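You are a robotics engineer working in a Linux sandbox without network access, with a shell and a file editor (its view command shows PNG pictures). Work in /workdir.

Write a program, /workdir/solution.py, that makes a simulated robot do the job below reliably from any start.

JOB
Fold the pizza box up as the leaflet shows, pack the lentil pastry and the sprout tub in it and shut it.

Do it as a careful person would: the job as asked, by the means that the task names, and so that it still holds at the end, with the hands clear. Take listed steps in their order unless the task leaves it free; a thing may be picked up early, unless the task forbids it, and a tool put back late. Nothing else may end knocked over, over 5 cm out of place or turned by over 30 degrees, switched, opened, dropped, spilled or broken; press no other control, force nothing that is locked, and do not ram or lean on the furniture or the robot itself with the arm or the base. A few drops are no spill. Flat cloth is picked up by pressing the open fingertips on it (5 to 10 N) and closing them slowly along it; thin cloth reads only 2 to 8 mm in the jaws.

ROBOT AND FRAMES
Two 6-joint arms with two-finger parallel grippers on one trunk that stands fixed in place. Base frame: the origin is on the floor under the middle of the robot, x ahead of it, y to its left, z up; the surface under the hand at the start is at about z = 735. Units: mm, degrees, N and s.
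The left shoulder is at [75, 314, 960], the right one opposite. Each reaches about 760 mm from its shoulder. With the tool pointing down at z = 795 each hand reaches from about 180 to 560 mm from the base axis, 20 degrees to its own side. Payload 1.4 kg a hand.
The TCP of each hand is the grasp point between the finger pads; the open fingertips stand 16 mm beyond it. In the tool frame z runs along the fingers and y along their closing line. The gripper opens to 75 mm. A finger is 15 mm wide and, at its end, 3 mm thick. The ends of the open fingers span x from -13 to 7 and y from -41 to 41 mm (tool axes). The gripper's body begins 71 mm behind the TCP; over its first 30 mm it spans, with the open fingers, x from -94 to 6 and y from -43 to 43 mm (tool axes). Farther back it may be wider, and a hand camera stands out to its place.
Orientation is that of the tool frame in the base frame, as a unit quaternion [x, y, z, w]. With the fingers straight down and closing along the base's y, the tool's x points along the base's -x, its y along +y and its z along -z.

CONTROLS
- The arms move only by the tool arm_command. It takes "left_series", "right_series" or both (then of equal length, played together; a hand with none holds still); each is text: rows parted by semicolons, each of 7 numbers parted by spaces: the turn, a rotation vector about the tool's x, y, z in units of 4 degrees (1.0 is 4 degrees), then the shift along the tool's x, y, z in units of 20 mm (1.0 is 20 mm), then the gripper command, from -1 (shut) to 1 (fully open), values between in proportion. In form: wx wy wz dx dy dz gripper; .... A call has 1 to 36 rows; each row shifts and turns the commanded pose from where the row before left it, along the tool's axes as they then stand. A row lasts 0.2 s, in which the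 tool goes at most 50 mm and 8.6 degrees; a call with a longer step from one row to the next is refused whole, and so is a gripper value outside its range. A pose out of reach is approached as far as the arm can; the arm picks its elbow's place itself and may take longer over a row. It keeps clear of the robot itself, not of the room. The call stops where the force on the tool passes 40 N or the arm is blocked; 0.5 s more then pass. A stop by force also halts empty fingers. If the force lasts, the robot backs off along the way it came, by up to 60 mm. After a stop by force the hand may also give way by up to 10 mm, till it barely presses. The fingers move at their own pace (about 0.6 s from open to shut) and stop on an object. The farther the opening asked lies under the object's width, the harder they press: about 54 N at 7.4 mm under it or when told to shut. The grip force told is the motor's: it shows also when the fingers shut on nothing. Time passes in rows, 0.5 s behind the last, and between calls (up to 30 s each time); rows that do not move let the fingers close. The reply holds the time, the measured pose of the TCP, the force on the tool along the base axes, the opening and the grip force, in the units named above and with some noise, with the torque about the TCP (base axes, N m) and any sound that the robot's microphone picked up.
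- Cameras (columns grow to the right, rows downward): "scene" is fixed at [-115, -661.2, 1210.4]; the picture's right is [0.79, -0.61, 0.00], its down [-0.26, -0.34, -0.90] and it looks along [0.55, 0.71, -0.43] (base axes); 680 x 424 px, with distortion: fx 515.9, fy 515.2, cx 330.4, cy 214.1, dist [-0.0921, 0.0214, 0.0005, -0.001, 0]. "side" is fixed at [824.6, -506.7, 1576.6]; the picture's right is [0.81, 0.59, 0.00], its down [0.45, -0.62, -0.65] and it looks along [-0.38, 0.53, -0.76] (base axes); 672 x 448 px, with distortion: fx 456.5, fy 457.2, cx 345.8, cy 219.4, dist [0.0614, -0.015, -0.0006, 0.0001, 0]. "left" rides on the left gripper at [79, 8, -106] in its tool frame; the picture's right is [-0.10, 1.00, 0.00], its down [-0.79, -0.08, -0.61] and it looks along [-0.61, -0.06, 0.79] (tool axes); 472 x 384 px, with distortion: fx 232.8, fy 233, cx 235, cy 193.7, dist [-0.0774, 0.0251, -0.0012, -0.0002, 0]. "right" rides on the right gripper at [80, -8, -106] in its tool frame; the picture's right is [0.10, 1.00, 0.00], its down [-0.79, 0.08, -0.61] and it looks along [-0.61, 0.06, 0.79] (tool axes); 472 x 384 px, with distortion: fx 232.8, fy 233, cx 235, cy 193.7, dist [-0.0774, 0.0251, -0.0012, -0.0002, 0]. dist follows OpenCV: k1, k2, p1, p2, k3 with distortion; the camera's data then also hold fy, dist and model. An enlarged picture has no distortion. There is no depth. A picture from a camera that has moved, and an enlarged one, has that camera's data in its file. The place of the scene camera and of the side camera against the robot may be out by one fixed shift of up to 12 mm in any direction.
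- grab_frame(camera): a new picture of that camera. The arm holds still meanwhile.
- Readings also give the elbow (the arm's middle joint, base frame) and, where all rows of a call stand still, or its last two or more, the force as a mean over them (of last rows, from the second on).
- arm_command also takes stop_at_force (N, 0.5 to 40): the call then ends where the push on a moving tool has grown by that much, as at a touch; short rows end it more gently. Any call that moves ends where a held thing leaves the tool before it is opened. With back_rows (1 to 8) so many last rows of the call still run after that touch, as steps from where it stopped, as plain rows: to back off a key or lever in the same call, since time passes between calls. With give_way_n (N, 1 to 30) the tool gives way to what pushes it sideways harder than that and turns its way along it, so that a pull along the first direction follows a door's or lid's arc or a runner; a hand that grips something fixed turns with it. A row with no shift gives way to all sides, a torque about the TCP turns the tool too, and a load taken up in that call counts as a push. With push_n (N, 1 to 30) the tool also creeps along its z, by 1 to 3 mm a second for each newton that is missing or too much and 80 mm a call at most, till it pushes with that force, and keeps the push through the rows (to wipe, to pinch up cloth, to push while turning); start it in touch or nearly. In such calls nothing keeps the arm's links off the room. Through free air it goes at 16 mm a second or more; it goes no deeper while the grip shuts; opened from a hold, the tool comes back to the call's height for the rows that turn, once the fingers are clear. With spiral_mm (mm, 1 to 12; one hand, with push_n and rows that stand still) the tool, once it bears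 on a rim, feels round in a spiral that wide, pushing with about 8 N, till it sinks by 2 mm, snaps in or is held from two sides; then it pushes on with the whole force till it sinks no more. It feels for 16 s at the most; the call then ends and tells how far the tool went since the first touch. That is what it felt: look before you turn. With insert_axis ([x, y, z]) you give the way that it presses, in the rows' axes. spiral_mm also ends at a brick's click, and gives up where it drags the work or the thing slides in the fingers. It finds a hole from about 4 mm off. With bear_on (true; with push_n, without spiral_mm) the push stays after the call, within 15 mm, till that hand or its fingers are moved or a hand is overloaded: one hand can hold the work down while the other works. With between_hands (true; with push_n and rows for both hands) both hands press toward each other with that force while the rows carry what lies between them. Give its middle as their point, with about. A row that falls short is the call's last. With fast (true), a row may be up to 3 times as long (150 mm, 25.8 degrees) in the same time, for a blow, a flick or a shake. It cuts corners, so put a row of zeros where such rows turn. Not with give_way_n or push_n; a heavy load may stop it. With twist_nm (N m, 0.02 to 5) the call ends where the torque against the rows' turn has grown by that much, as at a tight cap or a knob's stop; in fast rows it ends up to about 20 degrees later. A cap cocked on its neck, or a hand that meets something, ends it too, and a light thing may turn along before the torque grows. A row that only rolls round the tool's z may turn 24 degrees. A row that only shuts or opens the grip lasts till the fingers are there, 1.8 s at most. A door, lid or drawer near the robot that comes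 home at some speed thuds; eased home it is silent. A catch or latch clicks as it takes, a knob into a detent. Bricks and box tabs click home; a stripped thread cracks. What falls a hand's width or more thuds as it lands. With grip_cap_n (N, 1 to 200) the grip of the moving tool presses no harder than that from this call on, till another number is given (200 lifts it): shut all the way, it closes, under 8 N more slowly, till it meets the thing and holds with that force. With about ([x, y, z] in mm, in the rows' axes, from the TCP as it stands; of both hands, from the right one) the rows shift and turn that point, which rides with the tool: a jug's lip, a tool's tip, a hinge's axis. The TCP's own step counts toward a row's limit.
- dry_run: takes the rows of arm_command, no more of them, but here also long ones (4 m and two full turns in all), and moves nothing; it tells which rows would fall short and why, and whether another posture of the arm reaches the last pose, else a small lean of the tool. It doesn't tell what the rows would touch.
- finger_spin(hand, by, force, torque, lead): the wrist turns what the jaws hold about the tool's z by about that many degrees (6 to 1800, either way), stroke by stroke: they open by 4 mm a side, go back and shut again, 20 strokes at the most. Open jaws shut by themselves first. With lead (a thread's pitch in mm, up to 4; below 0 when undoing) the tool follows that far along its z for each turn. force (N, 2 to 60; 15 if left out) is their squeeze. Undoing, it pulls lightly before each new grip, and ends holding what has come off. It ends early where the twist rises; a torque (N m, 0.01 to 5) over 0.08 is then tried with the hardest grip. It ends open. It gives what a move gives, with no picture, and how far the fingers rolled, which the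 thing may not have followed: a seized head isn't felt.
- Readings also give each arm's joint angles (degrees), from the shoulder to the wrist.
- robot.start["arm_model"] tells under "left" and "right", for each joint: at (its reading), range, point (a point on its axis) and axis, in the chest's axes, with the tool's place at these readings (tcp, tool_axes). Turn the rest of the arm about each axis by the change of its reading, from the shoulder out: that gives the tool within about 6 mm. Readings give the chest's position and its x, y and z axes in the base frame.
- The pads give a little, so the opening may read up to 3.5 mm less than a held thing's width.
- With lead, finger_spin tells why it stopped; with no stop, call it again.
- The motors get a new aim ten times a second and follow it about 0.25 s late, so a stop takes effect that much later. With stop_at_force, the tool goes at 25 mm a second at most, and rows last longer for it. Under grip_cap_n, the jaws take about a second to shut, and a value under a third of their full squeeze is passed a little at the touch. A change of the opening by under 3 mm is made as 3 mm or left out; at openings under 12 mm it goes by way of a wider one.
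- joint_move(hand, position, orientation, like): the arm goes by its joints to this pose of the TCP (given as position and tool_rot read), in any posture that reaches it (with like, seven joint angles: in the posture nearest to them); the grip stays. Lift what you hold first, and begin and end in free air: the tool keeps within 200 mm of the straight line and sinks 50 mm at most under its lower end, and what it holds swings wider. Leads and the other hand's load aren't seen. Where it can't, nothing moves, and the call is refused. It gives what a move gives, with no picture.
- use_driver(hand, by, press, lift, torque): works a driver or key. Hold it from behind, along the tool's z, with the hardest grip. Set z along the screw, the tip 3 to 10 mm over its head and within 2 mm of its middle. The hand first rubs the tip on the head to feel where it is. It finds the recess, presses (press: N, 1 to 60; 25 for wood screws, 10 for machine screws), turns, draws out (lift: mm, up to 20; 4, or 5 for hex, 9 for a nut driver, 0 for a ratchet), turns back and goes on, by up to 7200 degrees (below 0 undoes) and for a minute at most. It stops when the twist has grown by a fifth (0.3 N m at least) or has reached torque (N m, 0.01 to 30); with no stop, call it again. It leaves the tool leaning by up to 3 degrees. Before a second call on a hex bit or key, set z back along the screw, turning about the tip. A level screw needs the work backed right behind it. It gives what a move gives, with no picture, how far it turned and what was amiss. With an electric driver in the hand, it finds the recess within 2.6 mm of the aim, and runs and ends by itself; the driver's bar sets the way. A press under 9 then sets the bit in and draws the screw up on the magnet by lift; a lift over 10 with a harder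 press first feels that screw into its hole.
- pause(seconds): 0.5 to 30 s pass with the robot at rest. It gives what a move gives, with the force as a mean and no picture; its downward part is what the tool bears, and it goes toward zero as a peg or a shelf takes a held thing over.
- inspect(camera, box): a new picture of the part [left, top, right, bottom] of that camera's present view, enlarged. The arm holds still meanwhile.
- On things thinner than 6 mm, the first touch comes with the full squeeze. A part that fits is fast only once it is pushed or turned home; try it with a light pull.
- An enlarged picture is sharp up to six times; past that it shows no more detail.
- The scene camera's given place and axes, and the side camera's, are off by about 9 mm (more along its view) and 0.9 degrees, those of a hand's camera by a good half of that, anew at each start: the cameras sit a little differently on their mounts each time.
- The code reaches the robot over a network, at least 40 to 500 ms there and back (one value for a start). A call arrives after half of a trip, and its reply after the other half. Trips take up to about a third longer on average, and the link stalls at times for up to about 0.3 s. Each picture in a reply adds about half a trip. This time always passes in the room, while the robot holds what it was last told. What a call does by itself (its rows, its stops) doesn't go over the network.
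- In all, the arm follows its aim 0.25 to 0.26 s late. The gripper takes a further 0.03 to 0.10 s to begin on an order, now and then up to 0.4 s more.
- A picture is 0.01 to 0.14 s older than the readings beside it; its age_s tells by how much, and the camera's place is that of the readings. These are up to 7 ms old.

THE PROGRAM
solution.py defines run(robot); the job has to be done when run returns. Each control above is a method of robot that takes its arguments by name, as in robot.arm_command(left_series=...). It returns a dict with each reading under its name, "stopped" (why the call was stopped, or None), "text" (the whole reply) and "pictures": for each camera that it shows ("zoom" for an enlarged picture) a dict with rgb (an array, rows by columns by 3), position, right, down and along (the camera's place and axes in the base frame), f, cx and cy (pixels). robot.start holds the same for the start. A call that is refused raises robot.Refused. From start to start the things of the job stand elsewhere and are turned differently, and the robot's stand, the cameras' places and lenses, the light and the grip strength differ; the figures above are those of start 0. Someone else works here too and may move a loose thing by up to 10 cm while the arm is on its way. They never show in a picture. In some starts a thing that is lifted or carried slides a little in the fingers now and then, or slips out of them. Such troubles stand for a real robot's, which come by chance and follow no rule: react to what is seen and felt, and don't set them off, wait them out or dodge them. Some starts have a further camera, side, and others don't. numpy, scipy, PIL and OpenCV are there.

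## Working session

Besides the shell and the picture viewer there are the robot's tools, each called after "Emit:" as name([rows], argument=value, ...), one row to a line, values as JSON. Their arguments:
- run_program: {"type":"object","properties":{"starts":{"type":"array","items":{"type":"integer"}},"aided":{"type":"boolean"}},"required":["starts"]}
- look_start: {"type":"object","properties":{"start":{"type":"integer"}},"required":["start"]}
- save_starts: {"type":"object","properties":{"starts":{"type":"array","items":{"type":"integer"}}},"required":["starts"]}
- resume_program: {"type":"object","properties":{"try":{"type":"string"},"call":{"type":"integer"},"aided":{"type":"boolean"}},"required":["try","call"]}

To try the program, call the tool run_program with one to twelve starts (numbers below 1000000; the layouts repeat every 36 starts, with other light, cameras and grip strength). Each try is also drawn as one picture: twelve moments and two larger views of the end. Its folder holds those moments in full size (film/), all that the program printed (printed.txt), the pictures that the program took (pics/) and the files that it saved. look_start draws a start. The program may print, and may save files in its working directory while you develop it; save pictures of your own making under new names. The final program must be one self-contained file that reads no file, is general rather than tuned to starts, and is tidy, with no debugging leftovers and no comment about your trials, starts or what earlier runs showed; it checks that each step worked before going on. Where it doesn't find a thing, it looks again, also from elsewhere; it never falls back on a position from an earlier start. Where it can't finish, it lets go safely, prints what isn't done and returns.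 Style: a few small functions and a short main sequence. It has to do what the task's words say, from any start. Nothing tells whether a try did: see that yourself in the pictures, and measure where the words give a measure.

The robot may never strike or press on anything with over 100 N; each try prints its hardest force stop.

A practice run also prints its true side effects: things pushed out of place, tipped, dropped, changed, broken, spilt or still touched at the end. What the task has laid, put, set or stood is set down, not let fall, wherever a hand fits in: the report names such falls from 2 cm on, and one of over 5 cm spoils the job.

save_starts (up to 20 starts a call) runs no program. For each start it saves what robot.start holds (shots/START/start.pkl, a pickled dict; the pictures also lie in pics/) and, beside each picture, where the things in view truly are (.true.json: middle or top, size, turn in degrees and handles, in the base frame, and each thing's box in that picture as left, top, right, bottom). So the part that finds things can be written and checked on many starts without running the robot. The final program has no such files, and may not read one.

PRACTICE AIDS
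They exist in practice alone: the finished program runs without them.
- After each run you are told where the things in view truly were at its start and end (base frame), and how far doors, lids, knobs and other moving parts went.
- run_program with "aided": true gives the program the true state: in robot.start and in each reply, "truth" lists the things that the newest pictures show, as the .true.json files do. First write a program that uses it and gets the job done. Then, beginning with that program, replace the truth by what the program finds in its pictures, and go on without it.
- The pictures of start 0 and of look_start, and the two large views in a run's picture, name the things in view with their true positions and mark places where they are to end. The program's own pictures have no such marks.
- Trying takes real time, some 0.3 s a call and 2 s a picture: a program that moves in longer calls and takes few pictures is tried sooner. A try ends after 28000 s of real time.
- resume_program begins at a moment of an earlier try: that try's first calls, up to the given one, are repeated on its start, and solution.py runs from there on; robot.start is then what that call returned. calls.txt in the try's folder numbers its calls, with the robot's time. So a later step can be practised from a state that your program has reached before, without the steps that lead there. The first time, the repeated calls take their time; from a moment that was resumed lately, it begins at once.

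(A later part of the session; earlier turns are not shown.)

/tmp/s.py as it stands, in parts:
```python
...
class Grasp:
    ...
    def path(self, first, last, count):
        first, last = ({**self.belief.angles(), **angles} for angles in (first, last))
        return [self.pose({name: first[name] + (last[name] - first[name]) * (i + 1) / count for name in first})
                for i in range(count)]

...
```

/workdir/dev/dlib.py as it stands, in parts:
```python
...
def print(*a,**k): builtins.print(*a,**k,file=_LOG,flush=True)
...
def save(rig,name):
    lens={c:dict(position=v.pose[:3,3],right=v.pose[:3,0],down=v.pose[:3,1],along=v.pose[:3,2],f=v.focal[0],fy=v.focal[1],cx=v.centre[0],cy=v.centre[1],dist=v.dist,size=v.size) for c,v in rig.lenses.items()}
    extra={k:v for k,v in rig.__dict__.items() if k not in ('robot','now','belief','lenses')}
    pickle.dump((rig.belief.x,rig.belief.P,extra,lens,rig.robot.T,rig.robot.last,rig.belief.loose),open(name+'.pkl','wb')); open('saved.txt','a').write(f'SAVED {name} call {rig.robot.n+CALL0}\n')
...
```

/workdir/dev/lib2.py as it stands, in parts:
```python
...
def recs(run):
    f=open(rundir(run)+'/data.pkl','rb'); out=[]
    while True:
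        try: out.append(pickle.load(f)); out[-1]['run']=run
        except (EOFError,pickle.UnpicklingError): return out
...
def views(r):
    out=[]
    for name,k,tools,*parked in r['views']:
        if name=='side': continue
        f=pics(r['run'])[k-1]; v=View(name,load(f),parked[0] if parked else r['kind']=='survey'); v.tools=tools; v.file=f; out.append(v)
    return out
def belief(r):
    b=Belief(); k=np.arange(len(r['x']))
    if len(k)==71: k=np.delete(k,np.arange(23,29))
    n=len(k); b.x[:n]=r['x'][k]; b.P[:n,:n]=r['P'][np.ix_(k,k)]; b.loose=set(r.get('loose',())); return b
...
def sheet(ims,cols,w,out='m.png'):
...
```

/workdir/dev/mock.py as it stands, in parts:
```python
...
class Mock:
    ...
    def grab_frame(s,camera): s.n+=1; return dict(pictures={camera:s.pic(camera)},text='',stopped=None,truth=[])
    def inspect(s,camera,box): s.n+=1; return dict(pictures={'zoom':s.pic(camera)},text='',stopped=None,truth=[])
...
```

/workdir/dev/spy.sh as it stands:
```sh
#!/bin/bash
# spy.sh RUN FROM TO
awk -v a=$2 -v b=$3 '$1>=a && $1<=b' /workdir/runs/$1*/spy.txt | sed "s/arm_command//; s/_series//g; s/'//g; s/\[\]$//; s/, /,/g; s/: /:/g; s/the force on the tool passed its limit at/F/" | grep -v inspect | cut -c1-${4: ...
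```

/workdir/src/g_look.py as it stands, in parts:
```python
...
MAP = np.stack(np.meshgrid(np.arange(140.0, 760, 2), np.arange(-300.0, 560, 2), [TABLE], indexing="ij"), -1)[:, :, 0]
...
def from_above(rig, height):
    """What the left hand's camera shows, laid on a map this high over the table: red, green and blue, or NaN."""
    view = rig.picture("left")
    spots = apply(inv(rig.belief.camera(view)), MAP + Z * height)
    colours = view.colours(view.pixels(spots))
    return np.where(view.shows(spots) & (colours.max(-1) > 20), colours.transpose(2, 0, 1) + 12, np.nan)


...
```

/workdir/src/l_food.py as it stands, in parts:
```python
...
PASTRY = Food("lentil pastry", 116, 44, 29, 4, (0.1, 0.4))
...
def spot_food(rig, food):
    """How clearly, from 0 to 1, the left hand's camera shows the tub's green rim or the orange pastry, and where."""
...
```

```bash
cd /workdir; tail -22 runs/085_start2006/log.txt | cut -c1-150; echo; tail -22 runs/085_start2117/log.txt | cut -c1-150; dev/spy.sh 085_start2117 640 680 170
```

```text
fold_wing -1 q82 [447,12,-13]
fold_wing: the right hand missed the card
fold_wing -1 q75 [448,14,-12] back:25 lid:7 NW:78
fold_wing: the right hand missed the card
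fold_wing -1 q75 [448,13,-12] back:25 lid:7 NW:79
fold_wing: the right hand missed the card
fold_wing -1 q75 [447,12,-12] back:25 lid:7 NW:79
fold_wing 1 q76 [400,9,-27]
fold_wing 1 q70 [399,10,-27] FW:91 back:34
fold_flap q74 [375,-54,0]
fold_flap q73 [374,-56,0] flap:62 back:30
pack_food q75 [374,-56,0]
move_food pastry q77 [375,-56,0]
move_food pastry q77 [375,-56,0]
  # 692 stopped in row 3 (left hand): the force on the tool changed by as much as was asked; the commanded pose now lies on the row's line
move_food ut tub q77 [380,-54,1]
shut q58 [380,-49,1] back:90 lid:59
shut q79 [381,-50,0] back:86 lid:90 flap:88 NW:90 FW:82
shut q84 [381,-53,0] back:86 lid:88 flap:87 NW:90 FW:82
shut q81 [381,-56,0] back:86 lid:89 flap:87 NW:90 FW:82
shut q80 [381,-58,0] back:86 lid:90 flap:87 NW:90 FW:82
DONE 873 calls t 1351.8 real 810

  # 755 left hand out of reach, approached as far as the arm can: row 1 (row 1: joint 6 at its end (1 is at the shoulder); short by 21.0 m
move_food: the left hand did not get where it has to go
move_food pastry q81 [447,-313,22]
  # 767 left hand out of reach, approached as far as the arm can: row 19 (row 19: joint 6 at its end (1 is at the shoulder); short by 9.0 
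  # 768 left hand out of reach, approached as far as the arm can: row 1 (row 1: joint 6 at its end (1 is at the shoulder); short by 31.0 m
  # 769 left hand out of reach, approached as far as the arm can: row 1 (row 1: joint 6 at its end (1 is at the shoulder); short by 24.0 m
  # 770 left hand out of reach, approached as far as the arm can: row 1 (row 1: joint 6 at its end (1 is at the shoulder); short by 28.0 m
move_food: the left hand did not get where it has to go
move_food pastry q81 [447,-313,22]
  # 783 left hand out of reach, approached as far as the arm can: row 19 (row 19: joint 6 at its end (1 is at the shoulder); short by 9.0 
  # 784 left hand out of reach, approached as far as the arm can: row 1 (row 1: joint 6 at its end (1 is at the shoulder); short by 25.0 m
  # 785 left hand out of reach, approached as far as the arm can: row 1 (row 1: joint 6 at its end (1 is at the shoulder); short by 23.0 m
  # 786 left hand out of reach, approached as far as the arm can: row 1 (row 1: joint 6 at its end (1 is at the shoulder); short by 21.0 m
move_food: the left hand did not get where it has to go
move_food pastry q81 [447,-313,22]
  # 797 left hand out of reach, approached as far as the arm can: row 19 (row 19: joint 6 at its end (1 is at the shoulder); short by 9.0 
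  # 798 left hand out of reach, approached as far as the arm can: row 1 (row 1: joint 6 at its end (1 is at the shoulder); short by 26.0 m
  # 799 left hand out of reach, approached as far as the arm can: row 1 (row 1: joint 6 at its end (1 is at the shoulder); short by 29.0 m
  # 800 left hand out of reach, approached as far as the arm can: row 1 (row 1: joint 6 at its end (1 is at the shoulder); short by 28.0 m
move_food: the left hand did not get where it has to go
pack_food: the lentil pastry is not in the box
STOPPED
641 move_food pastry grab_frame {camera:left} None [] 
642 move_food pastry  {left:1} 1038.5 [(l,[352.9,179.4,1047.6],[-0.7,-0.8,-0.4],75.0)] 
643 move_food pastry  {left:23} 1043.7 [(l,[335.3,-65.6,838.0],[-1.0,0.0,1.5],75.0)] 
644 move_food pastry  {left:1} 1044.5 [(l,[335.0,-62.3,834.5],[2.0,-2.9,1.1],75.0)] 
645 move_food pastry grab_frame {camera:left} None [] 
646 move_food pastry  {left:4} 1046.5 [(l,[339.7,-65.1,798.0],[-0.3,0.2,1.2],65.9)] 
647 move_food pastry grab_frame {camera:left} None [] 
648 move_food pastry  {left:2} 1048.0 [(l,[340.0,-80.8,795.9],[-3.2,4.4,0.7],65.9)] 
649 move_food pastry  {left:1} 1049.0 [(l,[339.2,-84.0,798.8],[-1.1,3.3,0.5],65.9)] 
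650 move_food pastry  {left:11,stop_at_force:6} 1051.8 [(l,[339.6,-84.0,766.8],[0.4,-0.4,1.1],65.9)] 
651 move_food pastry  {left:1} 1052.5 [(l,[339.5,-83.9,766.8],[-0.1,-0.2,0.7],65.9)] 
652 move_food pastry  {left:9,grip_cap_n:4} 1056.6 [(l,[338.7,-84.2,766.1],[-0.5,0.0,0.0],38.1)] 
653 move_food pastry  {left:7} 1058.5 [(l,[337.2,-82.1,828.5],[-0.2,0.2,-2.7],37.9)] 
654 move_food pastry  {left:1} 1059.3 [(l,[337.2,-82.1,828.4],[0.5,-0.1,-2.1],38.1)] 
655 move_food pastry  {left:1} 1060.2 [(l,[337.9,-82.0,831.6],[-3.1,3.2,0.0],38.1)] 
656 move_food pastry  {left:12} 1063.2 [(l,[367.2,-209.1,835.4],[5.6,-8.5,-0.2],38.1)] 
657 move_food pastry  {left:1} 1064.0 [(l,[367.1,-209.2,834.5],[2.5,-4.4,-0.2],38.1)] 
658 move_food pastry  {left:1} 1064.8 [(l,[366.1,-210.2,833.5],[-2.6,4.4,-0.6],38.1)] 
659 move_food pastry  {left:11} 1068.1 [(l,[367.4,-214.3,772.1],[-0.3,-1.5,0.1],33.1)] 
660 move_food pastry  {left:1} 1068.9 [(l,[367.4,-214.3,772.3],[-0.2,0.1,0.0],31.7)] 
661 move_food pastry  {left:1} 1069.7 [(l,[366.9,-212.0,771.5],[-5.9,8.4,-0.1],31.7)] 
662 move_food pastry  {left:6,grip_cap_n:200} 1071.5 [(l,[363.6,-196.2,827.4],[3.5,-5.5,-1.1],51.5)] 
663 move_food pastry  {left:5} 1073.1 [(l,[360.8,-194.0,972.8],[-6.1,7.8,-3.9],51.5)] 
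664 move_food pastry  {left:23} 1078.3 [(l,[357.7,176.3,1051.3],[2.7,1.5,-0.1],74.6)] 
665 move_food pastry  {right:1} 1079.1 [(r,[361.2,-314.4,1010.1],[0.2,0.6,-0.1],74.9)] 
666 move_food pastry  {right:6} 1080.9 [(r,[383.0,-346.1,1006.0],[0.9,-1.2,1.3],74.9)] 
670 move_food pastry grab_frame {camera:left} None [] 
671 move_food pastry  {left:1} 1083.8 [(l,[357.7,176.6,1051.2],[0.3,0.3,-0.1],74.6)] 
672 move_food pastry  {left:33} 1089.6 [(l,[368.7,-146.8,982.1],[-6.8,6.1,-2.1],74.6)] [left hand out of reach,approached as far as the arm can:row 26 (row 26:joint 6 at 
673 move_food pastry  {left:4} 1090.4 [(l,[368.7,-147.8,976.2],[-4.4,3.8,-1.4],74.6)] [left hand out of reach,approached as far as the arm can:row 1 (row 1:joint 6 at its
674 move_food pastry  {left:4} 1091.2 [(l,[369.2,-147.7,970.2],[5.1,-3.9,2.3],74.6)] [left hand out of reach,approached as far as the arm can:row 1 (row 1:joint 6 at its 
675 move_food pastry  {left:4} 1092.0 [(l,[370.4,-148.5,965.6],[1.0,-1.6,1.5],74.6)] [left hand out of reach,approached as far as the arm can:row 1 (row 1:joint 6 at its 
676 move_food pastry  {left:1} 1092.8 [(l,[370.8,-149.0,972.1],[2.6,-3.0,0.6],74.6)] 
677 move_food pastry  {left:27} 1098.8 [(l,[363.4,176.6,1058.6],[1.0,0.2,1.2],74.6)] 
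678 move_food pastry  {right:1} 1099.6 [(r,[382.9,-345.9,1006.0],[1.7,-0.3,0.2],74.9)] 
679 move_food pastry  {right:6} 1101.4 [(r,[399.1,-385.4,1010.1],[2.2,-0.2,1.4],74.9)] 
```

```bash
cd /workdir; cat src/k_lid.py
```

```text
# ---------------------------------------------------------------- the lid

SHUT = {"back": 88, "lid": 92, "flap": 88, "near wing": 90, "far wing": 90}


def flap_grasp(rig, first, top, last, before=lambda grasp: []):
    def merit(choice):
        room = rig.room("right", before(choice[0]) + choice[0].sweep(first, top, last))
        return min(room, 8) + room / 30 - abs(choice[1]) / 10

    return max(((Grasp(rig.belief, "flap", (0, -330), 90 + slant, facing), slant)
                for slant in range(-30, 31, 15) for facing in (1, -1)), key=merit)[0]


def bend(rig, grasp, first, top, last, hold):
    """With the right hand on a panel, take the creases through these angles, hold at the top and let go."""
    rig.move("right", grasp.path(first, top, 18))
    rig.robot.pause(seconds=hold)
    rig.move("right", grasp.path(top, last, 9))
    rig.play({"right": [(grasp.pose(last), 20), (grasp.pose(last), 28), (grasp.pose(last, 80), 28)]})
    rig.busy.remove("right")


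def raise_lid(rig):
    """Tip the box up on its front edge so that the right hand gets at the flap, and stand the back wall up."""
    hold_front(rig, WORK)
    lifted, level = {"back": -4, "lid": -2, "flap": 12}, {"back": 22, "lid": 5, "flap": 5}
    top, last = {"back": 90, "lid": 14, "flap": 8}, {"back": 42, "lid": 8, "flap": 0}
    holder, box = rig.told("left"), rig.belief.box()

    def tipped(T, angle):
        return box @ about((0, END_Y + CARD / 2, 0), turn(X, -angle)) @ inv(box) @ T

    def approach(grasp):
        return [tipped(grasp.pose(lifted, back), 14) for back in (45, 0)]

    grasp = flap_grasp(rig, level, top, last, approach)
    rig.go("left", [tipped(holder, angle) for angle in (5, 10, 14)])
    try:
        rig.travel("right", approach(grasp), 70)
        pinch(rig, "right", rig.told("right"))
    except Trouble:
        rig.let_go("right")
        rig.move("left", [tipped(holder, angle) for angle in (10, 5, 0)])
        raise
    angles, path = np.linspace(12, 0, 7), grasp.path(lifted, level, 7)
    rig.play({"left": [(tipped(holder, angle), 0) for angle in angles],
              "right": [(tipped(T, angle), 0) for T, angle in zip(path, angles)]})
    bend(rig, grasp, level, top, last, 4)
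    rig.belief.shift("flap", -4, 2)
    return {"back": 35, "lid": 1}


def fold_wing(rig, side):
    """Turn the box so that the right hand can follow this wing all the way, and roll the wing well past square."""
    hold_front(rig, {NEAR: (445, 10, -13), FAR: (400, 10, -28)}[side])
    name, angles = SIDE[side] + " wing", rig.belief.angles()
    top = {name: 162, "back": {NEAR: 60, FAR: 85}[side] - angles["lid"]}
    last = {name: sprung_back(162), "back": 45}

    def plan(slant, ahead):
        grasp = Grasp(rig.belief, name, (side * 112, -276), 90 + side * slant, side)
        first = {name: angles[name] + ahead, "back": angles["back"] - 9 * way_of(ahead)[1]}
        return min(rig.room("right", grasp.sweep(first, top, last)), 10) - ahead / 15 - slant / 5, grasp, first

    _, grasp, first = max((plan(*choice) for choice in product((10, 15, 20), range(0, 61, 15))), key=lambda p: p[0])
    rig.travel("right", [grasp.pose(first, 60), grasp.pose(first)], 50)
    pinch(rig, "right", grasp.pose(first))
    bend(rig, grasp, first, top, last, 5)
    return {name: 91, "back": angles["back"]}


def fold_flap(rig):
    hold_front(rig, WORK)
    top, last = {"flap": 115, "back": 22, "lid": 10}, {"flap": sprung_back(115), "back": 29, "lid": 10}
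    grasp = flap_grasp(rig, {}, top, last)
    rig.travel("right", [grasp.pose({}, 60), grasp.pose({})], 50)
    pinch(rig, "right", grasp.pose({}))
    bend(rig, grasp, {}, top, last, 1)
    return {"flap": 62, "back": rig.belief.angle("back")}


def behind(stance, out, up):
    return stance.pose(50, (out, up), -FINGER)


def push_lid_over(rig):
    """Push the lid over with the right fingertips while the left ones keep the box from sliding."""
    back0, lid0 = rig.belief.angle("back"), rig.belief.angle("lid")
    keys = [(0, 0, 155, 42), (50, 10, 150, 45), (70, 12, 140, 50), (90, 14, 110, 55), (90, 28, 80, 55),
            (90, 42, 60, 55), (90, 54, 55, 55), (90, 62, 55, 55), (90, 62, 55, 55)]
    keys = [(max(back, back0), max(lid, lid0), *more) for back, lid, *more in keys]
    keys = [key for key in keys[:-4] if key[1] < 35] + keys[-4:]

    def touching(stance, back, lid, radius, angle, off=0):
        return stance.pose(angle, WALL * way_of(back) + outer_face(back + lid, radius, off), -FINGER)

    def approach(stance):
        return [touching(stance, back0, lid0, *keys[0][2:], 14) @ pose(p=-Z * back) for back in (50, 0)]

    def poses(stance):
        return approach(stance) + [touching(stance, *key) for key in keys] + [behind(stance, 2, 25)]

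    stance = best_stance(rig, "back", "right", poses, (-20, 0, 20), range(-30, 31, 10))
    stop = behind(Stance(rig.belief, "front", "left"), 2, 14)
    rig.travel("left", [stop @ pose(p=-Z * 30), stop], 0)
    rig.busy.add("left")
    rig.travel("right", approach(stance), 0)
    rig.busy.add("right")
    rig.lead("right", [(touching(stance, *key), 0) for key in keys], 2)
    rig.move("left", [stop @ pose(p=-Z * 40)])
    rig.busy.remove("left")
    survey(rig, {"back": 90, "lid": 59})
    return stance


def lid_slope(rig):
    return 180 - rig.belief.angle("back") - rig.belief.angle("lid")


def shut(rig):
    """Lower the lid under one left finger, push the flap in behind the front wall with the other, and press home."""
    if lid_slope(rig) > 30:
        back = push_lid_over(rig)
    else:
        back = best_stance(rig, "back", "right", lambda s: [behind(s, 2, 25)], (-20, 0, 20), range(-30, 31, 10))
        rig.travel("right", [behind(back, 40, 75)], 0)
        rig.busy.add("right")
    front, highest = Stance(rig.belief, "front", "left"), max(lid_slope(rig), 11)

    def on_lid(slope, ahead, depth=-CARD / 2):
        return (-2 * END_Y, WALL) + (LID + ahead) * way_of(slope) + depth * way_of(slope - 90)

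    def jaws(slope, ahead, depth, inner):
        return front.spanning(on_lid(min(slope, highest), ahead, depth), on_lid(min(slope, highest), inner))

    lowering = [front.pose(85, on_lid(slope, -25), -33) for slope in np.linspace(highest + 8, min(17, highest), 4)]
    rig.travel("left", lowering[:1], 66)
    rig.busy.add("left")
    rig.move("left", lowering[1:], step=10)
    rig.move("right", [shifted(rig.told("right"), Z * 15), behind(back, 25, 75), behind(back, 22, 30)], step=15)
    rig.lead("right", [(behind(back, out, 30), 0) for out in (8, 2.5, 1.5)], 1)
    tucking = [(17, 25, 20, -25), (17, 14, 25, -25), (17, 5, 27, -30), (17, -4, 27, -38), (17, -12, 27, -45),
               (17, -14, 27, -47), (14, -14, 27, -47), (11, -12, 26, -47), (9, -8, 21, -47), (7, -5, 16, -46),
               (5, -1, 10, -45), (3, 6, 0, -43), (0, 10, -12, -43), (-1, 10, -12, -43)]
    rig.lead("left", [jaws(*key) for key in tucking], 1)
    rig.robot.pause(seconds=5)
    rig.move("right", [behind(back, 30, 40)])
    return SHUT
```

```bash
cd /workdir; grep -n "" runs/085_start2117/log.txt | grep -v "out of reach" | sed -n 28,52p | cut -c1-130; dev/spy.sh 085_start2117 596 641 130; python3 - <<'E'
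from PIL import Image
import glob
fs=sorted(glob.glob('/workdir/runs/085_start2117/film/*.png'))[8:12]
print(fs)
S=Image.new('RGB',(1280,800))
for i,f in enumerate(fs): S.paste(Image.open(f).convert('RGB'),((i%2)*640,(i//2)*400))
S.save('/workdir/dev/m.png')
E
```

```text
28:fold_wing -1 q77 [447,14,-13] NW:91 back:37
29:fold_wing 1 q83 [400,12,-28]
30:fold_wing 1 q78 [399,11,-28] FW:90 back:38
31:fold_flap q75 [375,-53,0]
32:fold_flap q79 [375,-54,0] flap:64 back:40
33:pack_food q81 [375,-54,0]
34:move_food pastry q84 [402,-195,13]
35:move_food pastry q80 [447,-314,21]
40:move_food: the left hand did not get where it has to go
41:move_food pastry q81 [447,-313,21]
46:move_food: the left hand did not get where it has to go
47:move_food pastry q79 [447,-313,21]
52:move_food: the left hand did not get where it has to go
53:move_food pastry q81 [447,-313,21]
58:move_food: the left hand did not get where it has to go
59:pack_food: the lentil pastry is not in the box
60:pack_food q81 [447,-313,21]
65:move_food: the left hand did not get where it has to go
66:move_food pastry q81 [447,-313,21]
71:move_food: the left hand did not get where it has to go
72:move_food pastry q81 [447,-313,22]
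77:move_food: the left hand did not get where it has to go
78:move_food pastry q81 [447,-313,22]
83:move_food: the left hand did not get where it has to go
84:move_food pastry q81 [447,-313,22]
596 fold_flap  {right:18} 971.5 [(r,[374.4,-310.1,862.4],[-3.2,-2.7,2.2],1.9)] 
597 fold_flap pause {seconds:1} 973.1 [] 
598 fold_flap  {right:9} 975.5 [(r,[370.8,-316.7,899.4],[-0.3,-0.2,-2.0],1.9)] 
599 fold_flap  {right:5} 977.3 [(r,[331.5,-302.8,965.3],[1.1,-0.6,-1.1],28.0)] 
600 fold_flap  {left:6,grip_cap_n:200} 979.1 [(l,[372.4,24.6,834.2],[-1.3,0.8,-1.6],28.6)] 
601 fold_flap  {left:5} 980.7 [(l,[370.5,27.5,963.5],[-3.8,2.6,-1.6],28.6)] 
602 fold_flap  {left:14} 984.1 [(l,[352.9,177.6,1035.0],[2.0,0.3,0.6],74.6)] 
603 fold_flap  {left:1} 984.9 [(l,[354.1,178.3,1039.0],[0.8,0.2,1.2],74.6)] 
604 fold_flap  {right:1} 985.7 [(r,[331.8,-302.7,965.6],[0.2,0.1,-1.5],28.0)] 
605 fold_flap  {right:11} 988.5 [(r,[360.9,-314.3,1010.1],[-3.2,2.6,-0.9],74.9)] 
612 pack_food grab_frame {camera:left} None [] 
613 pack_food  {left:1} 991.7 [(l,[353.8,178.2,1038.5],[1.3,-0.2,0.6],74.6)] 
614 pack_food  {left:12} 994.7 [(l,[370.1,218.0,1002.5],[2.2,0.7,0.5],74.6)] 
615 pack_food grab_frame {camera:left} None [] 
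616 move_food pastry  {left:1} 996.0 [(l,[370.1,218.0,1002.5],[1.0,1.0,0.2],74.6)] 
617 move_food pastry  {left:19} 1000.4 [(l,[317.4,236.3,831.5],[0.2,0.0,2.2],74.6)] 
618 move_food pastry  {left:1} 1001.2 [(l,[315.2,238.7,826.6],[-1.0,-0.9,0.9],74.6)] 
619 move_food pastry grab_frame {camera:left} None [] 
620 move_food pastry  {left:4} 1003.2 [(l,[316.0,237.9,786.9],[-0.7,0.5,2.0],65.4)] 
621 move_food pastry  {left:1} 1004.0 [(l,[315.0,236.7,788.3],[0.4,0.0,-2.6],65.4)] 
622 move_food pastry grab_frame {camera:left} None [] 
623 move_food pastry  {left:1} 1005.3 [(l,[315.1,234.6,788.7],[2.9,0.2,-0.4],65.4)] 
624 move_food pastry  {left:11,stop_at_force:6} 1008.1 [(l,[316.2,233.5,757.2],[-0.1,0.3,-0.8],65.4)] 
625 move_food pastry  {left:1} 1008.9 [(l,[316.2,233.4,757.1],[0.6,-0.1,0.2],65.4)] 
626 move_food pastry  {left:9,grip_cap_n:4} 1012.9 [(l,[316.1,233.2,757.1],[-0.8,0.0,-0.2],37.8)] 
627 move_food pastry  {left:7} 1015.4 [(l,[314.9,233.3,821.2],[0.6,-0.1,-1.8],36.0)] 
628 move_food pastry  {left:1} 1016.2 [(l,[314.9,233.3,821.3],[1.0,0.5,-1.6],36.0)] 
629 move_food pastry  {left:20} 1020.8 [(l,[337.3,-61.4,825.4],[-4.2,6.7,0.3],36.0)] 
630 move_food pastry  {left:1} 1021.6 [(l,[337.5,-61.7,825.7],[-2.4,3.7,-0.5],36.0)] 
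631 move_food pastry  {left:11} 1024.4 [(l,[336.9,-62.5,766.7],[-2.8,2.6,4.1],36.0)] 
632 move_food pastry  {left:1} 1025.2 [(l,[336.9,-62.5,766.8],[-1.1,2.4,4.8],36.0)] 
633 move_food pastry  {left:1} 1026.1 [(l,[337.2,-62.6,763.2],[-1.6,0.9,5.1],36.0)] 
634 move_food pastry  {left:6,grip_cap_n:200} 1027.9 [(l,[336.8,-62.1,817.7],[0.4,-0.1,-1.9],56.2)] 
635 move_food pastry  {left:5} 1029.5 [(l,[334.3,-57.0,969.4],[1.0,-1.3,0.2],56.2)] 
636 move_food pastry  {left:24} 1034.9 [(l,[352.8,179.4,1041.6],[1.0,1.4,0.4],75.0)] 
637 move_food pastry  {left:1} 1035.7 [(l,[352.8,179.4,1047.6],[-2.5,-1.2,-0.4],75.0)] 
641 move_food pastry grab_frame {camera:left} None [] 
['/workdir/runs/085_start2117/film/08_723s.png', '/workdir/runs/085_start2117/film/09_890s.png', '/workdir/runs/085_start2117/film/10_1044s.png', '/workdir/runs/085_start2117/film/11_1275s.png']
```

View /workdir/dev/m.png

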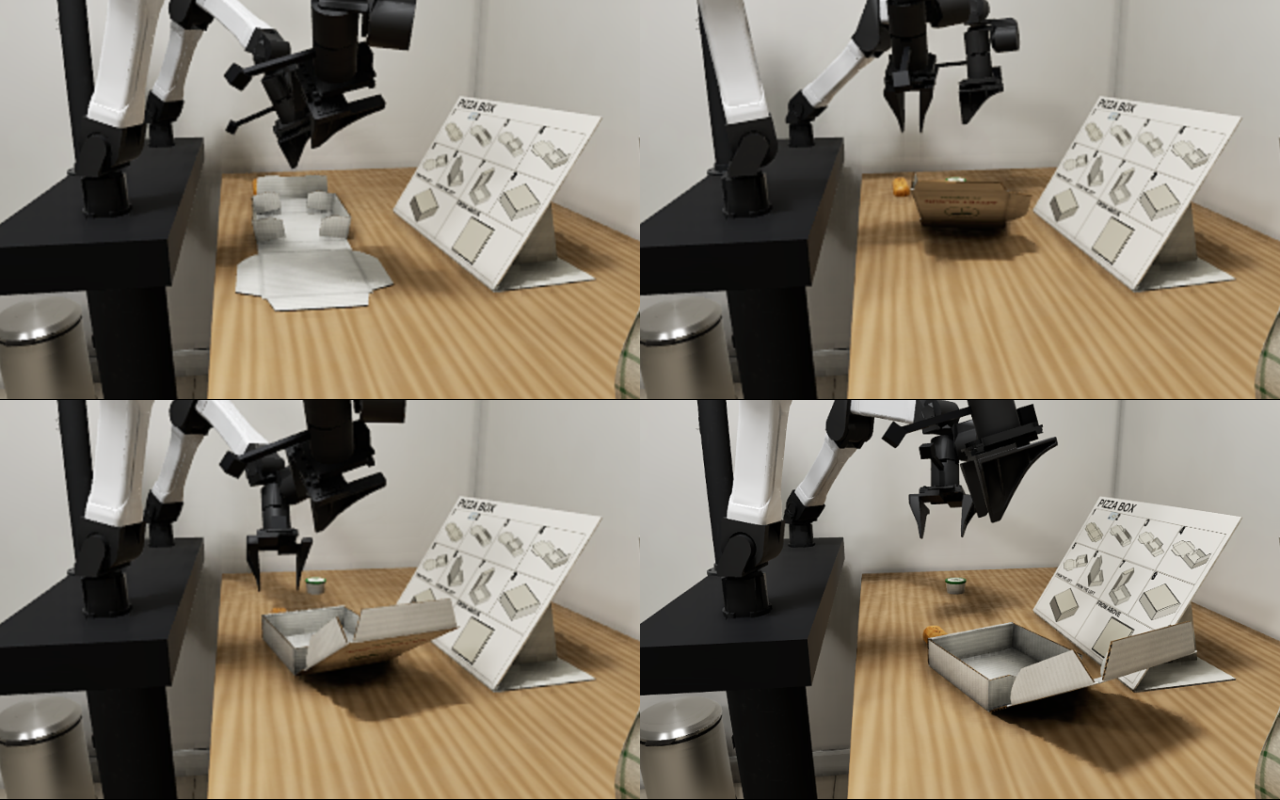

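```bash
cd /workdir; cat > dev/y4.py <<'E'
import sys; sys.path.insert(0,'/workdir/dev')
from lib2 import *
R=[r for r in recs('085_start2117') if r['kind']=='food' and 'pastry' in r['food']]
for r in R[:16]: print(r['call'],r['found'],end='; ')
sheet([views(r)[0].rgb for r in R if r['call'] in (615,619,622,641,645,647)],3,450)
E
python3 dev/y4.py; echo; for d in runs/08[125]*; do echo -n "$(basename $d | cut -c10-): "; grep -h -A1 "grip_cap_n': 4}" $d/spy.txt | grep -o "[0-9.]*)\]" | tr -d ')]' | tr '\n' ' '; echo -n "| "; done
```

```text
35 [314. 102.  63.]; 37 [312. 100.  63.]; 41 [316.  94.  63.]; 43 [314.  92.  63.]; 56 [314. 242.  87.]; 612 [346.  66.   3.]; 615 [314. 244.  87.]; 619 [314. 242. -87.]; 622 [314. 240.  87.]; 641 [336. -56. -90.]; 645 [340. -60. -87.]; 647 [340. -76.  87.]; 670 [ 360. -182.  -78.]; 683 [ 368. -182.  -87.]; 694 [ 364. -182.  -87.]; 706 [ 368. -182.  -87.]; 
1081: 37.7 37.7 9.4 29.2 37.9 37.9 | 1120: 36.3 36.3 9.2 29.4 38.6 38.6 | 1157: 37.7 37.7 9.4 29.2 36.7 36.7 | 1194: 36.4 36.4 9.4 29.4 36.4 36.4 | 1231: 36.6 36.6 8.4 9.0 9.3 8.4 9.3 29.4 36.0 36.0 | 1268: 9.5 29.2 35.4 35.4 | 1305: 0.4 0.4 | 1342: 8.8 8.5 9.3 29.3 36.0 35.8 | 1379: 35.4 36.4 9.4 29.4 35.8 35.8 | 1416: 9.4 29.4 37.7 37.7 | 1455: 8.5 8.4 9.3 29.3 36.2 36.2 | 1492: 9.4 29.4 35.7 35.7 | 1305: 35.7 35.7 9.5 29.3 36.9 36.9 | 1529: 35.7 35.7 9.2 29.2 35.4 35.4 | 1566: 35.9 35.9 9.4 29.4 38.5 38.5 | 1604: 35.7 35.7 9.3 29.3 36.2 36.2 | 1641: 9.4 29.4 36.0 36.0 | 1678: 36.5 36.5 9.4 29.3 36.7 36.7 | 1715: 34.3 34.3 9.3 29.3 35.4 35.4 | 1752: 12.9 32.8 35.8 18.8 33.3 22.4 24.1 44.2 35.0 21.6 21.3 41.4 35.0 18.2 16.5 36.7 | 1789: 35.6 35.6 18.2 8.5 9.4 29.4 35.6 35.6 | 1752: 36.4 36.4 9.5 29.4 35.6 35.6 | 1937: 36.0 36.0 9.3 29.3 36.0 36.0 | 2006: 37.7 37.7 9.4 29.4 37.5 37.5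 | 2043: 9.4 29.4 35.9 35.9 | 2080: 8.5 8.4 9.3 29.2 35.9 35.9 | 2117: 35.8 35.8 9.4 29.4 37.8 36.0 38.1 37.9 | 2154: 9.4 29.2 35.9 35.9 | 2193: 35.8 35.8 8.8 8.5 9.2 29.2 35.8 35.8 | 2230: 9.4 29.4 35.2 35.4 | 2267: 35.8 35.8 8.6 8.5 9.3 29.4 35.3 35.3 | 
```

View /workdir/dev/m.png

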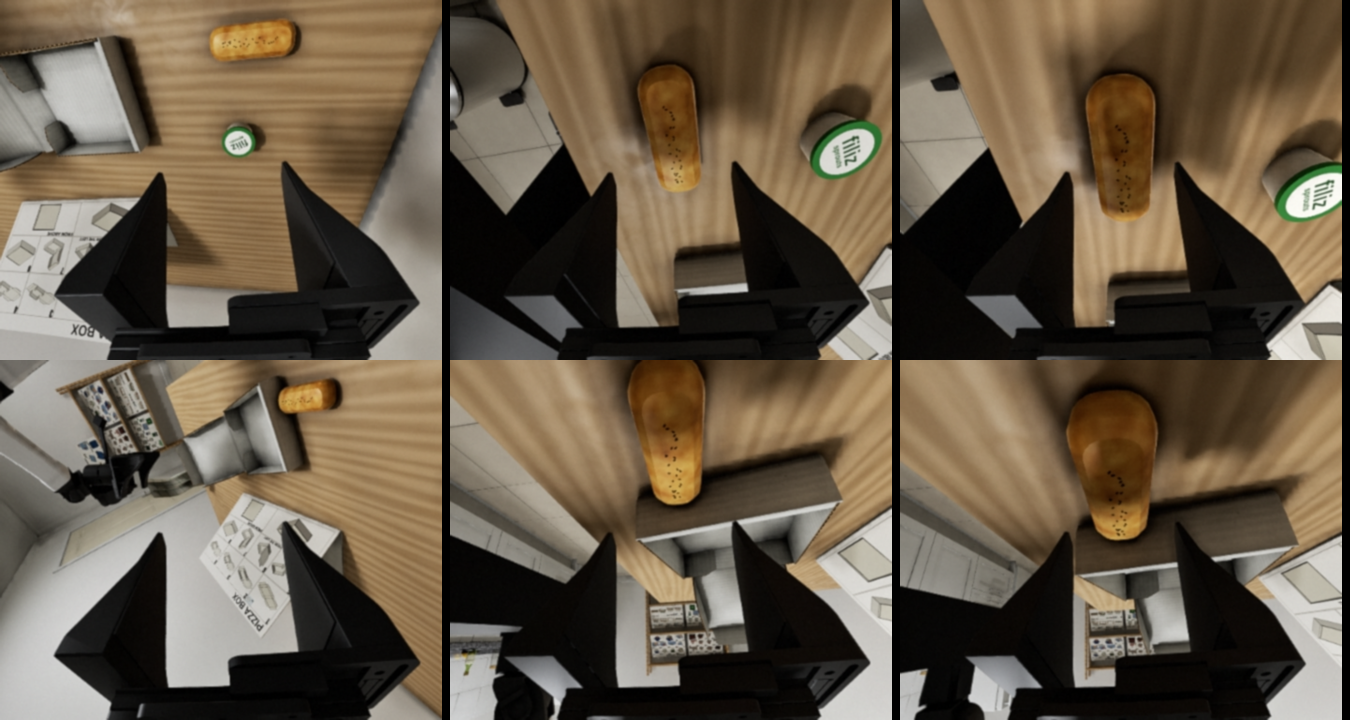

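```bash
cd /workdir; cat > solution.py <<'E'
def run(robot):
    for c in ('left','right','scene'):
        r=robot.grab_frame(camera=c)
        print(c,[(t['name'],{k:v for k,v in t.items() if k not in('name','box')}) for t in r.get('truth',[]) if 'pastry' in t['name']],r['left_position'] if 'left_position' in r else '')
E
sed -n 626,634p runs/085_start2117/calls.txt; tail -3 runs/085_start2117/printed.txt
```

```text
626 1012.9 s arm_command
627 1015.4 s arm_command
628 1016.2 s arm_command
629 1020.8 s arm_command
630 1021.6 s arm_command
631 1024.4 s arm_command
632 1025.2 s arm_command
633 1026.1 s arm_command
634 1027.9 s arm_command
```

Emit:
resume_program(try="085_start2117", call=628, aided=true)

```text
start 2117: the program ran to its end; ended at 1017 s after 3 calls; force stops 0; side effects: lentil pie is still touched; picture: runs/086_start2117/film.png
truly, at the start (base frame, mm): pizza box middle [430.0, -190.0, 736.0], turned -178.0 degrees; lentil pastry middle [318.0, 91.0, 749.0], turned -117.0 degrees; pizza box inside top [430.0, -192.0, 738.0], turned -178.0 degrees; sprout tub middle [461.0, 95.0, 752.0], turned -81.0 degrees; pizza box right lid wing middle [337.0, -423.0, 736.0], turned to 0.0 degrees (shut 90.0, open 0.0); pizza box right back ear middle [323.0, -309.0, 736.0], turned to 0.0 degrees (shut 90.0, open 0.0); pizza box lid flap middle [442.0, -522.0, 736.0], turned to 0.0 degrees (shut 90.0, open 0.0); pizza box lid middle [438.0, -416.0, 736.0], turned to 0.0 degrees (shut 90.0, open 0.0); pizza box back wall middle [434.0, -306.0, 736.0], turned to -0.0 degrees (shut 90.0, open 0.0); pizza box right side middle [319.0, -194.0, 736.0], turned to 0.0 degrees (shut 90.0, open 0.0); pizza box left lid wing middle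 [539.0, -415.0, 736.0], turned to 0.0 degrees (shut 90.0, open 0.0)
truly, at the end (base frame, mm): pizza box middle [376.0, -54.0, 736.0], turned -180.0 degrees; lentil pastry middle [316.0, 237.0, 805.0], turned -93.0 degrees; pizza box inside top [376.0, -56.0, 738.0], turned -180.0 degrees; sprout tub middle [462.0, 212.0, 752.0], turned -67.0 degrees; pizza box lid flap middle [377.0, -320.0, 887.0], turned to 62.5 degrees (shut 90.0, open 0.0); pizza box right lid wing middle [295.0, -246.0, 834.0], turned to 91.1 degrees (shut 90.0, open 0.0); pizza box lid middle [377.0, -254.0, 817.0], turned to -0.3 degrees (shut 90.0, open 0.0); pizza box left lid wing middle [459.0, -245.0, 834.0], turned to 90.5 degrees (shut 90.0, open 0.0); pizza box right front ear middle [319.0, 34.0, 761.0], turned to 89.6 degrees (shut 90.0, open 0.0); pizza box wall top middle [376.0, 35.0, 785.0], turned to 86.5 degrees (shut 90.0, open 0.0); pizza box front wall middle [376.0, 38.0, 761.0], turned to 89.4 degrees (shut 90.0, open 0.0); pizza box inner wall middle [376.0, 31.0, 761.0], turned to 92.6 degrees (shut 90.0, open 0.0); pizza box left front ear middle [433.0, 35.0, 761.0], turned to 89.6 degrees (shut 90.0, open 0.0); pizza box back wall middle [377.0, -165.0, 751.0], turned to 36.6 degrees (shut 90.0, open 0.0); pizza box right side middle [290.0, -54.0, 761.0], turned to 89.1 degrees (shut 90.0, open 0.0); pizza box right back ear middle [317.0, -143.0, 761.0], turned to 89.5 degrees (shut 90.0, open 0.0)
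truly, parts that move: pizza box right lid wing turns from 90 (shut) to 0 (open) degrees: 0 at the start, 0 to 159.9 on the way, 91.1 at the end; pizza box right back ear turns from 90 (shut) to 0 (open) degrees: 0 at the start, -27.9 to 160.3 on the way, 89.5 at the end; pizza box lid flap turns from 90 (shut) to 0 (open) degrees: 0 at the start, -18 to 116.4 on the way, 62.5 at the end; pizza box lid turns from 90 (shut) to 0 (open) degrees: 0 at the start, -2.5 to 14.4 on the way, -0.3 at the end; pizza box back wall turns from 90 (shut) to 0 (open) degrees: -0 at the start, -1.7 to 89.8 on the way, 36.6 at the end; pizza box right side turns from 90 (shut) to 0 (open) degrees: 0 at the start, 0 to 146.5 on the way, 89.1 at the end; pizza box left lid wing turns from 90 (shut) to 0 (open) degrees: 0 at the start, 0 to 156.8 on the way, 90.5 at the end; pizza box left back ear turns from 90 (shut) to 0 (open) degrees: 0 at the start, -43.3 to 159.9 on the way, 89.7 at the end
left [('lentil pastry', {'centre': [316.0, 237.0, 805.0], 'size': [116.0, 44.0, 29.0], 'yaw': -93.0, 'tilt': 26, 'foot_top_z': [765.0, 844.0]})] 
right [('lentil pastry', {'centre': [316.0, 237.0, 805.0], 'size': [116.0, 44.0, 29.0], 'yaw': -93.0, 'tilt': 26, 'foot_top_z': [765.0, 844.0]})] 
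scene [('lentil pastry', {'centre': [316.0, 237.0, 805.0], 'size': [116.0, 44.0, 29.0], 'yaw': -93.0, 'tilt': 26, 'foot_top_z': [765.0, 844.0]})]
```

```bash
cd /workdir; ls runs/086_start2117/pics | tail -8; python3 - <<'E'
from PIL import Image
import glob
d='/workdir/runs/086_start2117/pics/'
fs=[sorted(glob.glob(d+'*_%s.png'%c))[-1] for c in ('left','right','scene')]
S=Image.new('RGB',(472*2+680,424))
for i,f in enumerate(fs): S.paste(Image.open(f).convert('RGB'),(i*472,0))
S.save('/workdir/dev/m.png')
E
```

```text
688_left.json
688_left.png
689_right.json
689_right.png
690_scene.json
690_scene.png
```

View /workdir/dev/m.png

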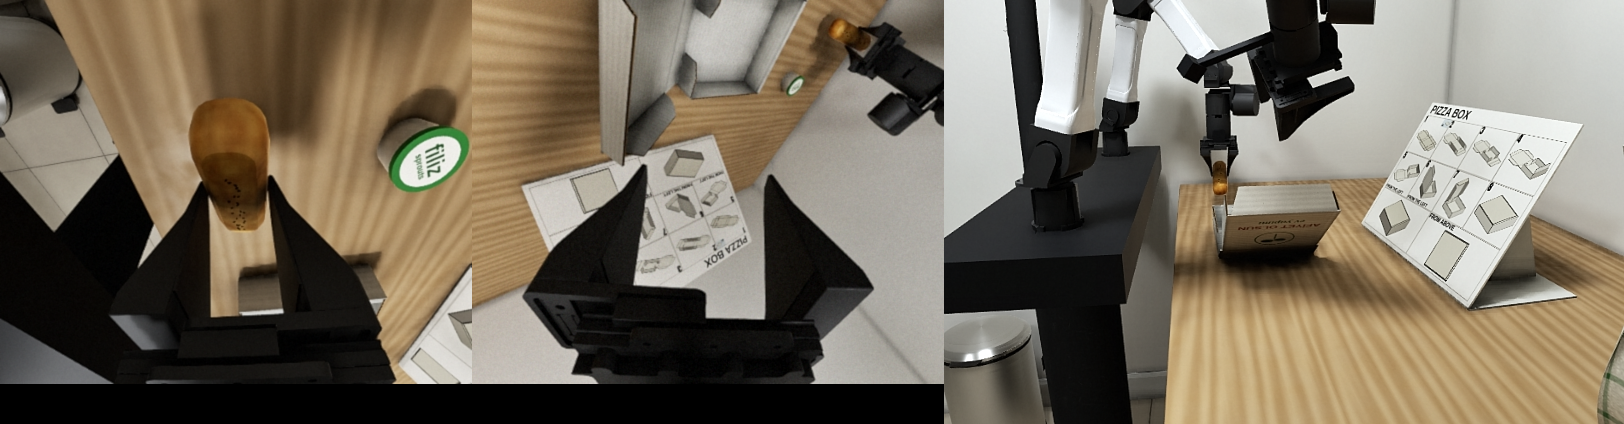

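```bash
cd /workdir; cat > solution.py <<'E'
def run(robot):
    r=robot.inspect(camera='right',box=[150,0,472,200])
    r=robot.grab_frame(camera='left')
    print([(t['name'],{k:v for k,v in t.items() if k not in('name','box')}) for t in r.get('truth',[]) if 'pastry' in t['name']])
E
```

```text
(no output)
```

Emit:
resume_program(try="085_start2117", call=646, aided=true)

```text
start 2117: the program ran to its end; ended at 1047 s after 2 calls; force stops 0; side effects: none; picture: runs/087_start2117/film.png
truly, at the start (base frame, mm): pizza box middle [430.0, -190.0, 736.0], turned -178.0 degrees; lentil pastry middle [318.0, 91.0, 749.0], turned -117.0 degrees; pizza box inside top [430.0, -192.0, 738.0], turned -178.0 degrees; sprout tub middle [461.0, 95.0, 752.0], turned -81.0 degrees; pizza box right lid wing middle [337.0, -423.0, 736.0], turned to 0.0 degrees (shut 90.0, open 0.0); pizza box right back ear middle [323.0, -309.0, 736.0], turned to 0.0 degrees (shut 90.0, open 0.0); pizza box lid flap middle [442.0, -522.0, 736.0], turned to 0.0 degrees (shut 90.0, open 0.0); pizza box lid middle [438.0, -416.0, 736.0], turned to 0.0 degrees (shut 90.0, open 0.0); pizza box back wall middle [434.0, -306.0, 736.0], turned to -0.0 degrees (shut 90.0, open 0.0); pizza box right side middle [319.0, -194.0, 736.0], turned to 0.0 degrees (shut 90.0, open 0.0); pizza box left lid wing middle [539.0, -415.0, 736.0], turned to 0.0 degrees (shut 90.0, open 0.0)
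truly, at the end (base frame, mm): pizza box middle [404.0, -195.0, 736.0], turned -168.0 degrees; lentil pastry middle [342.0, -54.0, 750.0], turned -90.0 degrees; pizza box inside top [404.0, -197.0, 738.0], turned -168.0 degrees; sprout tub middle [462.0, 212.0, 752.0], turned -67.0 degrees; pizza box wall top middle [385.0, -109.0, 785.0], turned to 86.5 degrees (shut 90.0, open 0.0); pizza box front wall middle [384.0, -106.0, 761.0], turned to 89.4 degrees (shut 90.0, open 0.0); pizza box inner wall middle [386.0, -113.0, 761.0], turned to 92.6 degrees (shut 90.0, open 0.0); pizza box right side middle [319.0, -214.0, 761.0], turned to 89.1 degrees (shut 90.0, open 0.0); pizza box left side middle [489.0, -177.0, 761.0], turned to 89.8 degrees (shut 90.0, open 0.0); pizza box right lid wing middle [367.0, -404.0, 829.0], turned to 91.1 degrees (shut 90.0, open 0.0); pizza box lid flap middle [463.0, -463.0, 878.0], turned to 62.4 degrees (shut 90.0, open 0.0); pizza box lid middle [448.0, -394.0, 811.0], turned to -0.9 degrees (shut 90.0, open 0.0); pizza box right back ear middle [365.0, -295.0, 761.0], turned to 89.5 degrees (shut 90.0, open 0.0); pizza box left lid wing middle [526.0, -369.0, 829.0], turned to 90.5 degrees (shut 90.0, open 0.0); pizza box left back ear middle [481.0, -269.0, 761.0], turned to 89.7 degrees (shut 90.0, open 0.0); pizza box back wall middle [428.0, -304.0, 750.0], turned to 34.3 degrees (shut 90.0, open 0.0)
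truly, parts that move: pizza box right lid wing turns from 90 (shut) to 0 (open) degrees: 0 at the start, 0 to 91.1 on the way, 91.1 at the end; pizza box right back ear turns from 90 (shut) to 0 (open) degrees: 0 at the start, 0 to 89.5 on the way, 89.5 at the end; pizza box lid flap turns from 90 (shut) to 0 (open) degrees: 0 at the start, 0 to 62.5 on the way, 62.4 at the end; pizza box lid turns from 90 (shut) to 0 (open) degrees: 0 at the start, -0.9 to 0 on the way, -0.9 at the end; pizza box back wall turns from 90 (shut) to 0 (open) degrees: -0 at the start, -0 to 36.6 on the way, 34.3 at the end; pizza box right side turns from 90 (shut) to 0 (open) degrees: 0 at the start, 0 to 89.1 on the way, 89.1 at the end; pizza box left lid wing turns from 90 (shut) to 0 (open) degrees: 0 at the start, 0 to 90.5 on the way, 90.5 at the end; pizza box wall top turns from 90 (shut) to 0 (open) degrees: 86.5 at the start, 86.5 to 86.5 on the way, 86.5 at the end
[('lentil pastry', {'centre': [342.0, -54.0, 750.0], 'size': [116.0, 44.0, 29.0], 'yaw': -90.0, 'tilt': 0, 'foot_top_z': [735.0, 764.0]})]
```

```bash
cd /workdir; cat > dev/y4.py <<'E'
import sys; sys.path.insert(0,'/workdir/dev')
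from lib2 import *
R=[r for r in recs('085_start2117') if r['kind']=='food' and 'pastry' in r['food'] and r['call'] in (619,622,645,647)]
ims=[]
for r in R:
    v=views(r)[0]; b=belief(r)
    class G: pass
    g=G(); g.belief=b; g.picture=lambda c:v
    c=from_above(g,16); red,green,blue=c; orange=np.log(red/blue); hue=orange; wood=np.median(hue[orange>=np.nanmean(orange)])
    tint=np.nan_to_num(np.interp(hue-wood,PASTRY.tint,(0,1))); q,p=spot_food(g,PASTRY)
    i,j=np.unravel_index(np.linalg.norm(MAP[...,:2]-p[:2],axis=-1).argmin(),tint.shape)
    print(round(q,2),round(wood,2),p)
    ims+=[np.nan_to_num(c.transpose(1,2,0))[i-40:i+40,j-60:j+60]*1.5,np.dstack([tint*255,tint*255,np.isnan(hue)*255])[i-40:i+40,j-60:j+60]]
sheet(ims,4,350)
E
python3 dev/y4.py
```

```text
0.78 0.49 [314. 242. -87.]
0.82 0.49 [314. 240.  87.]
0.82 0.49 [340. -60. -87.]
0.79 0.5 [340. -76.  87.]
```

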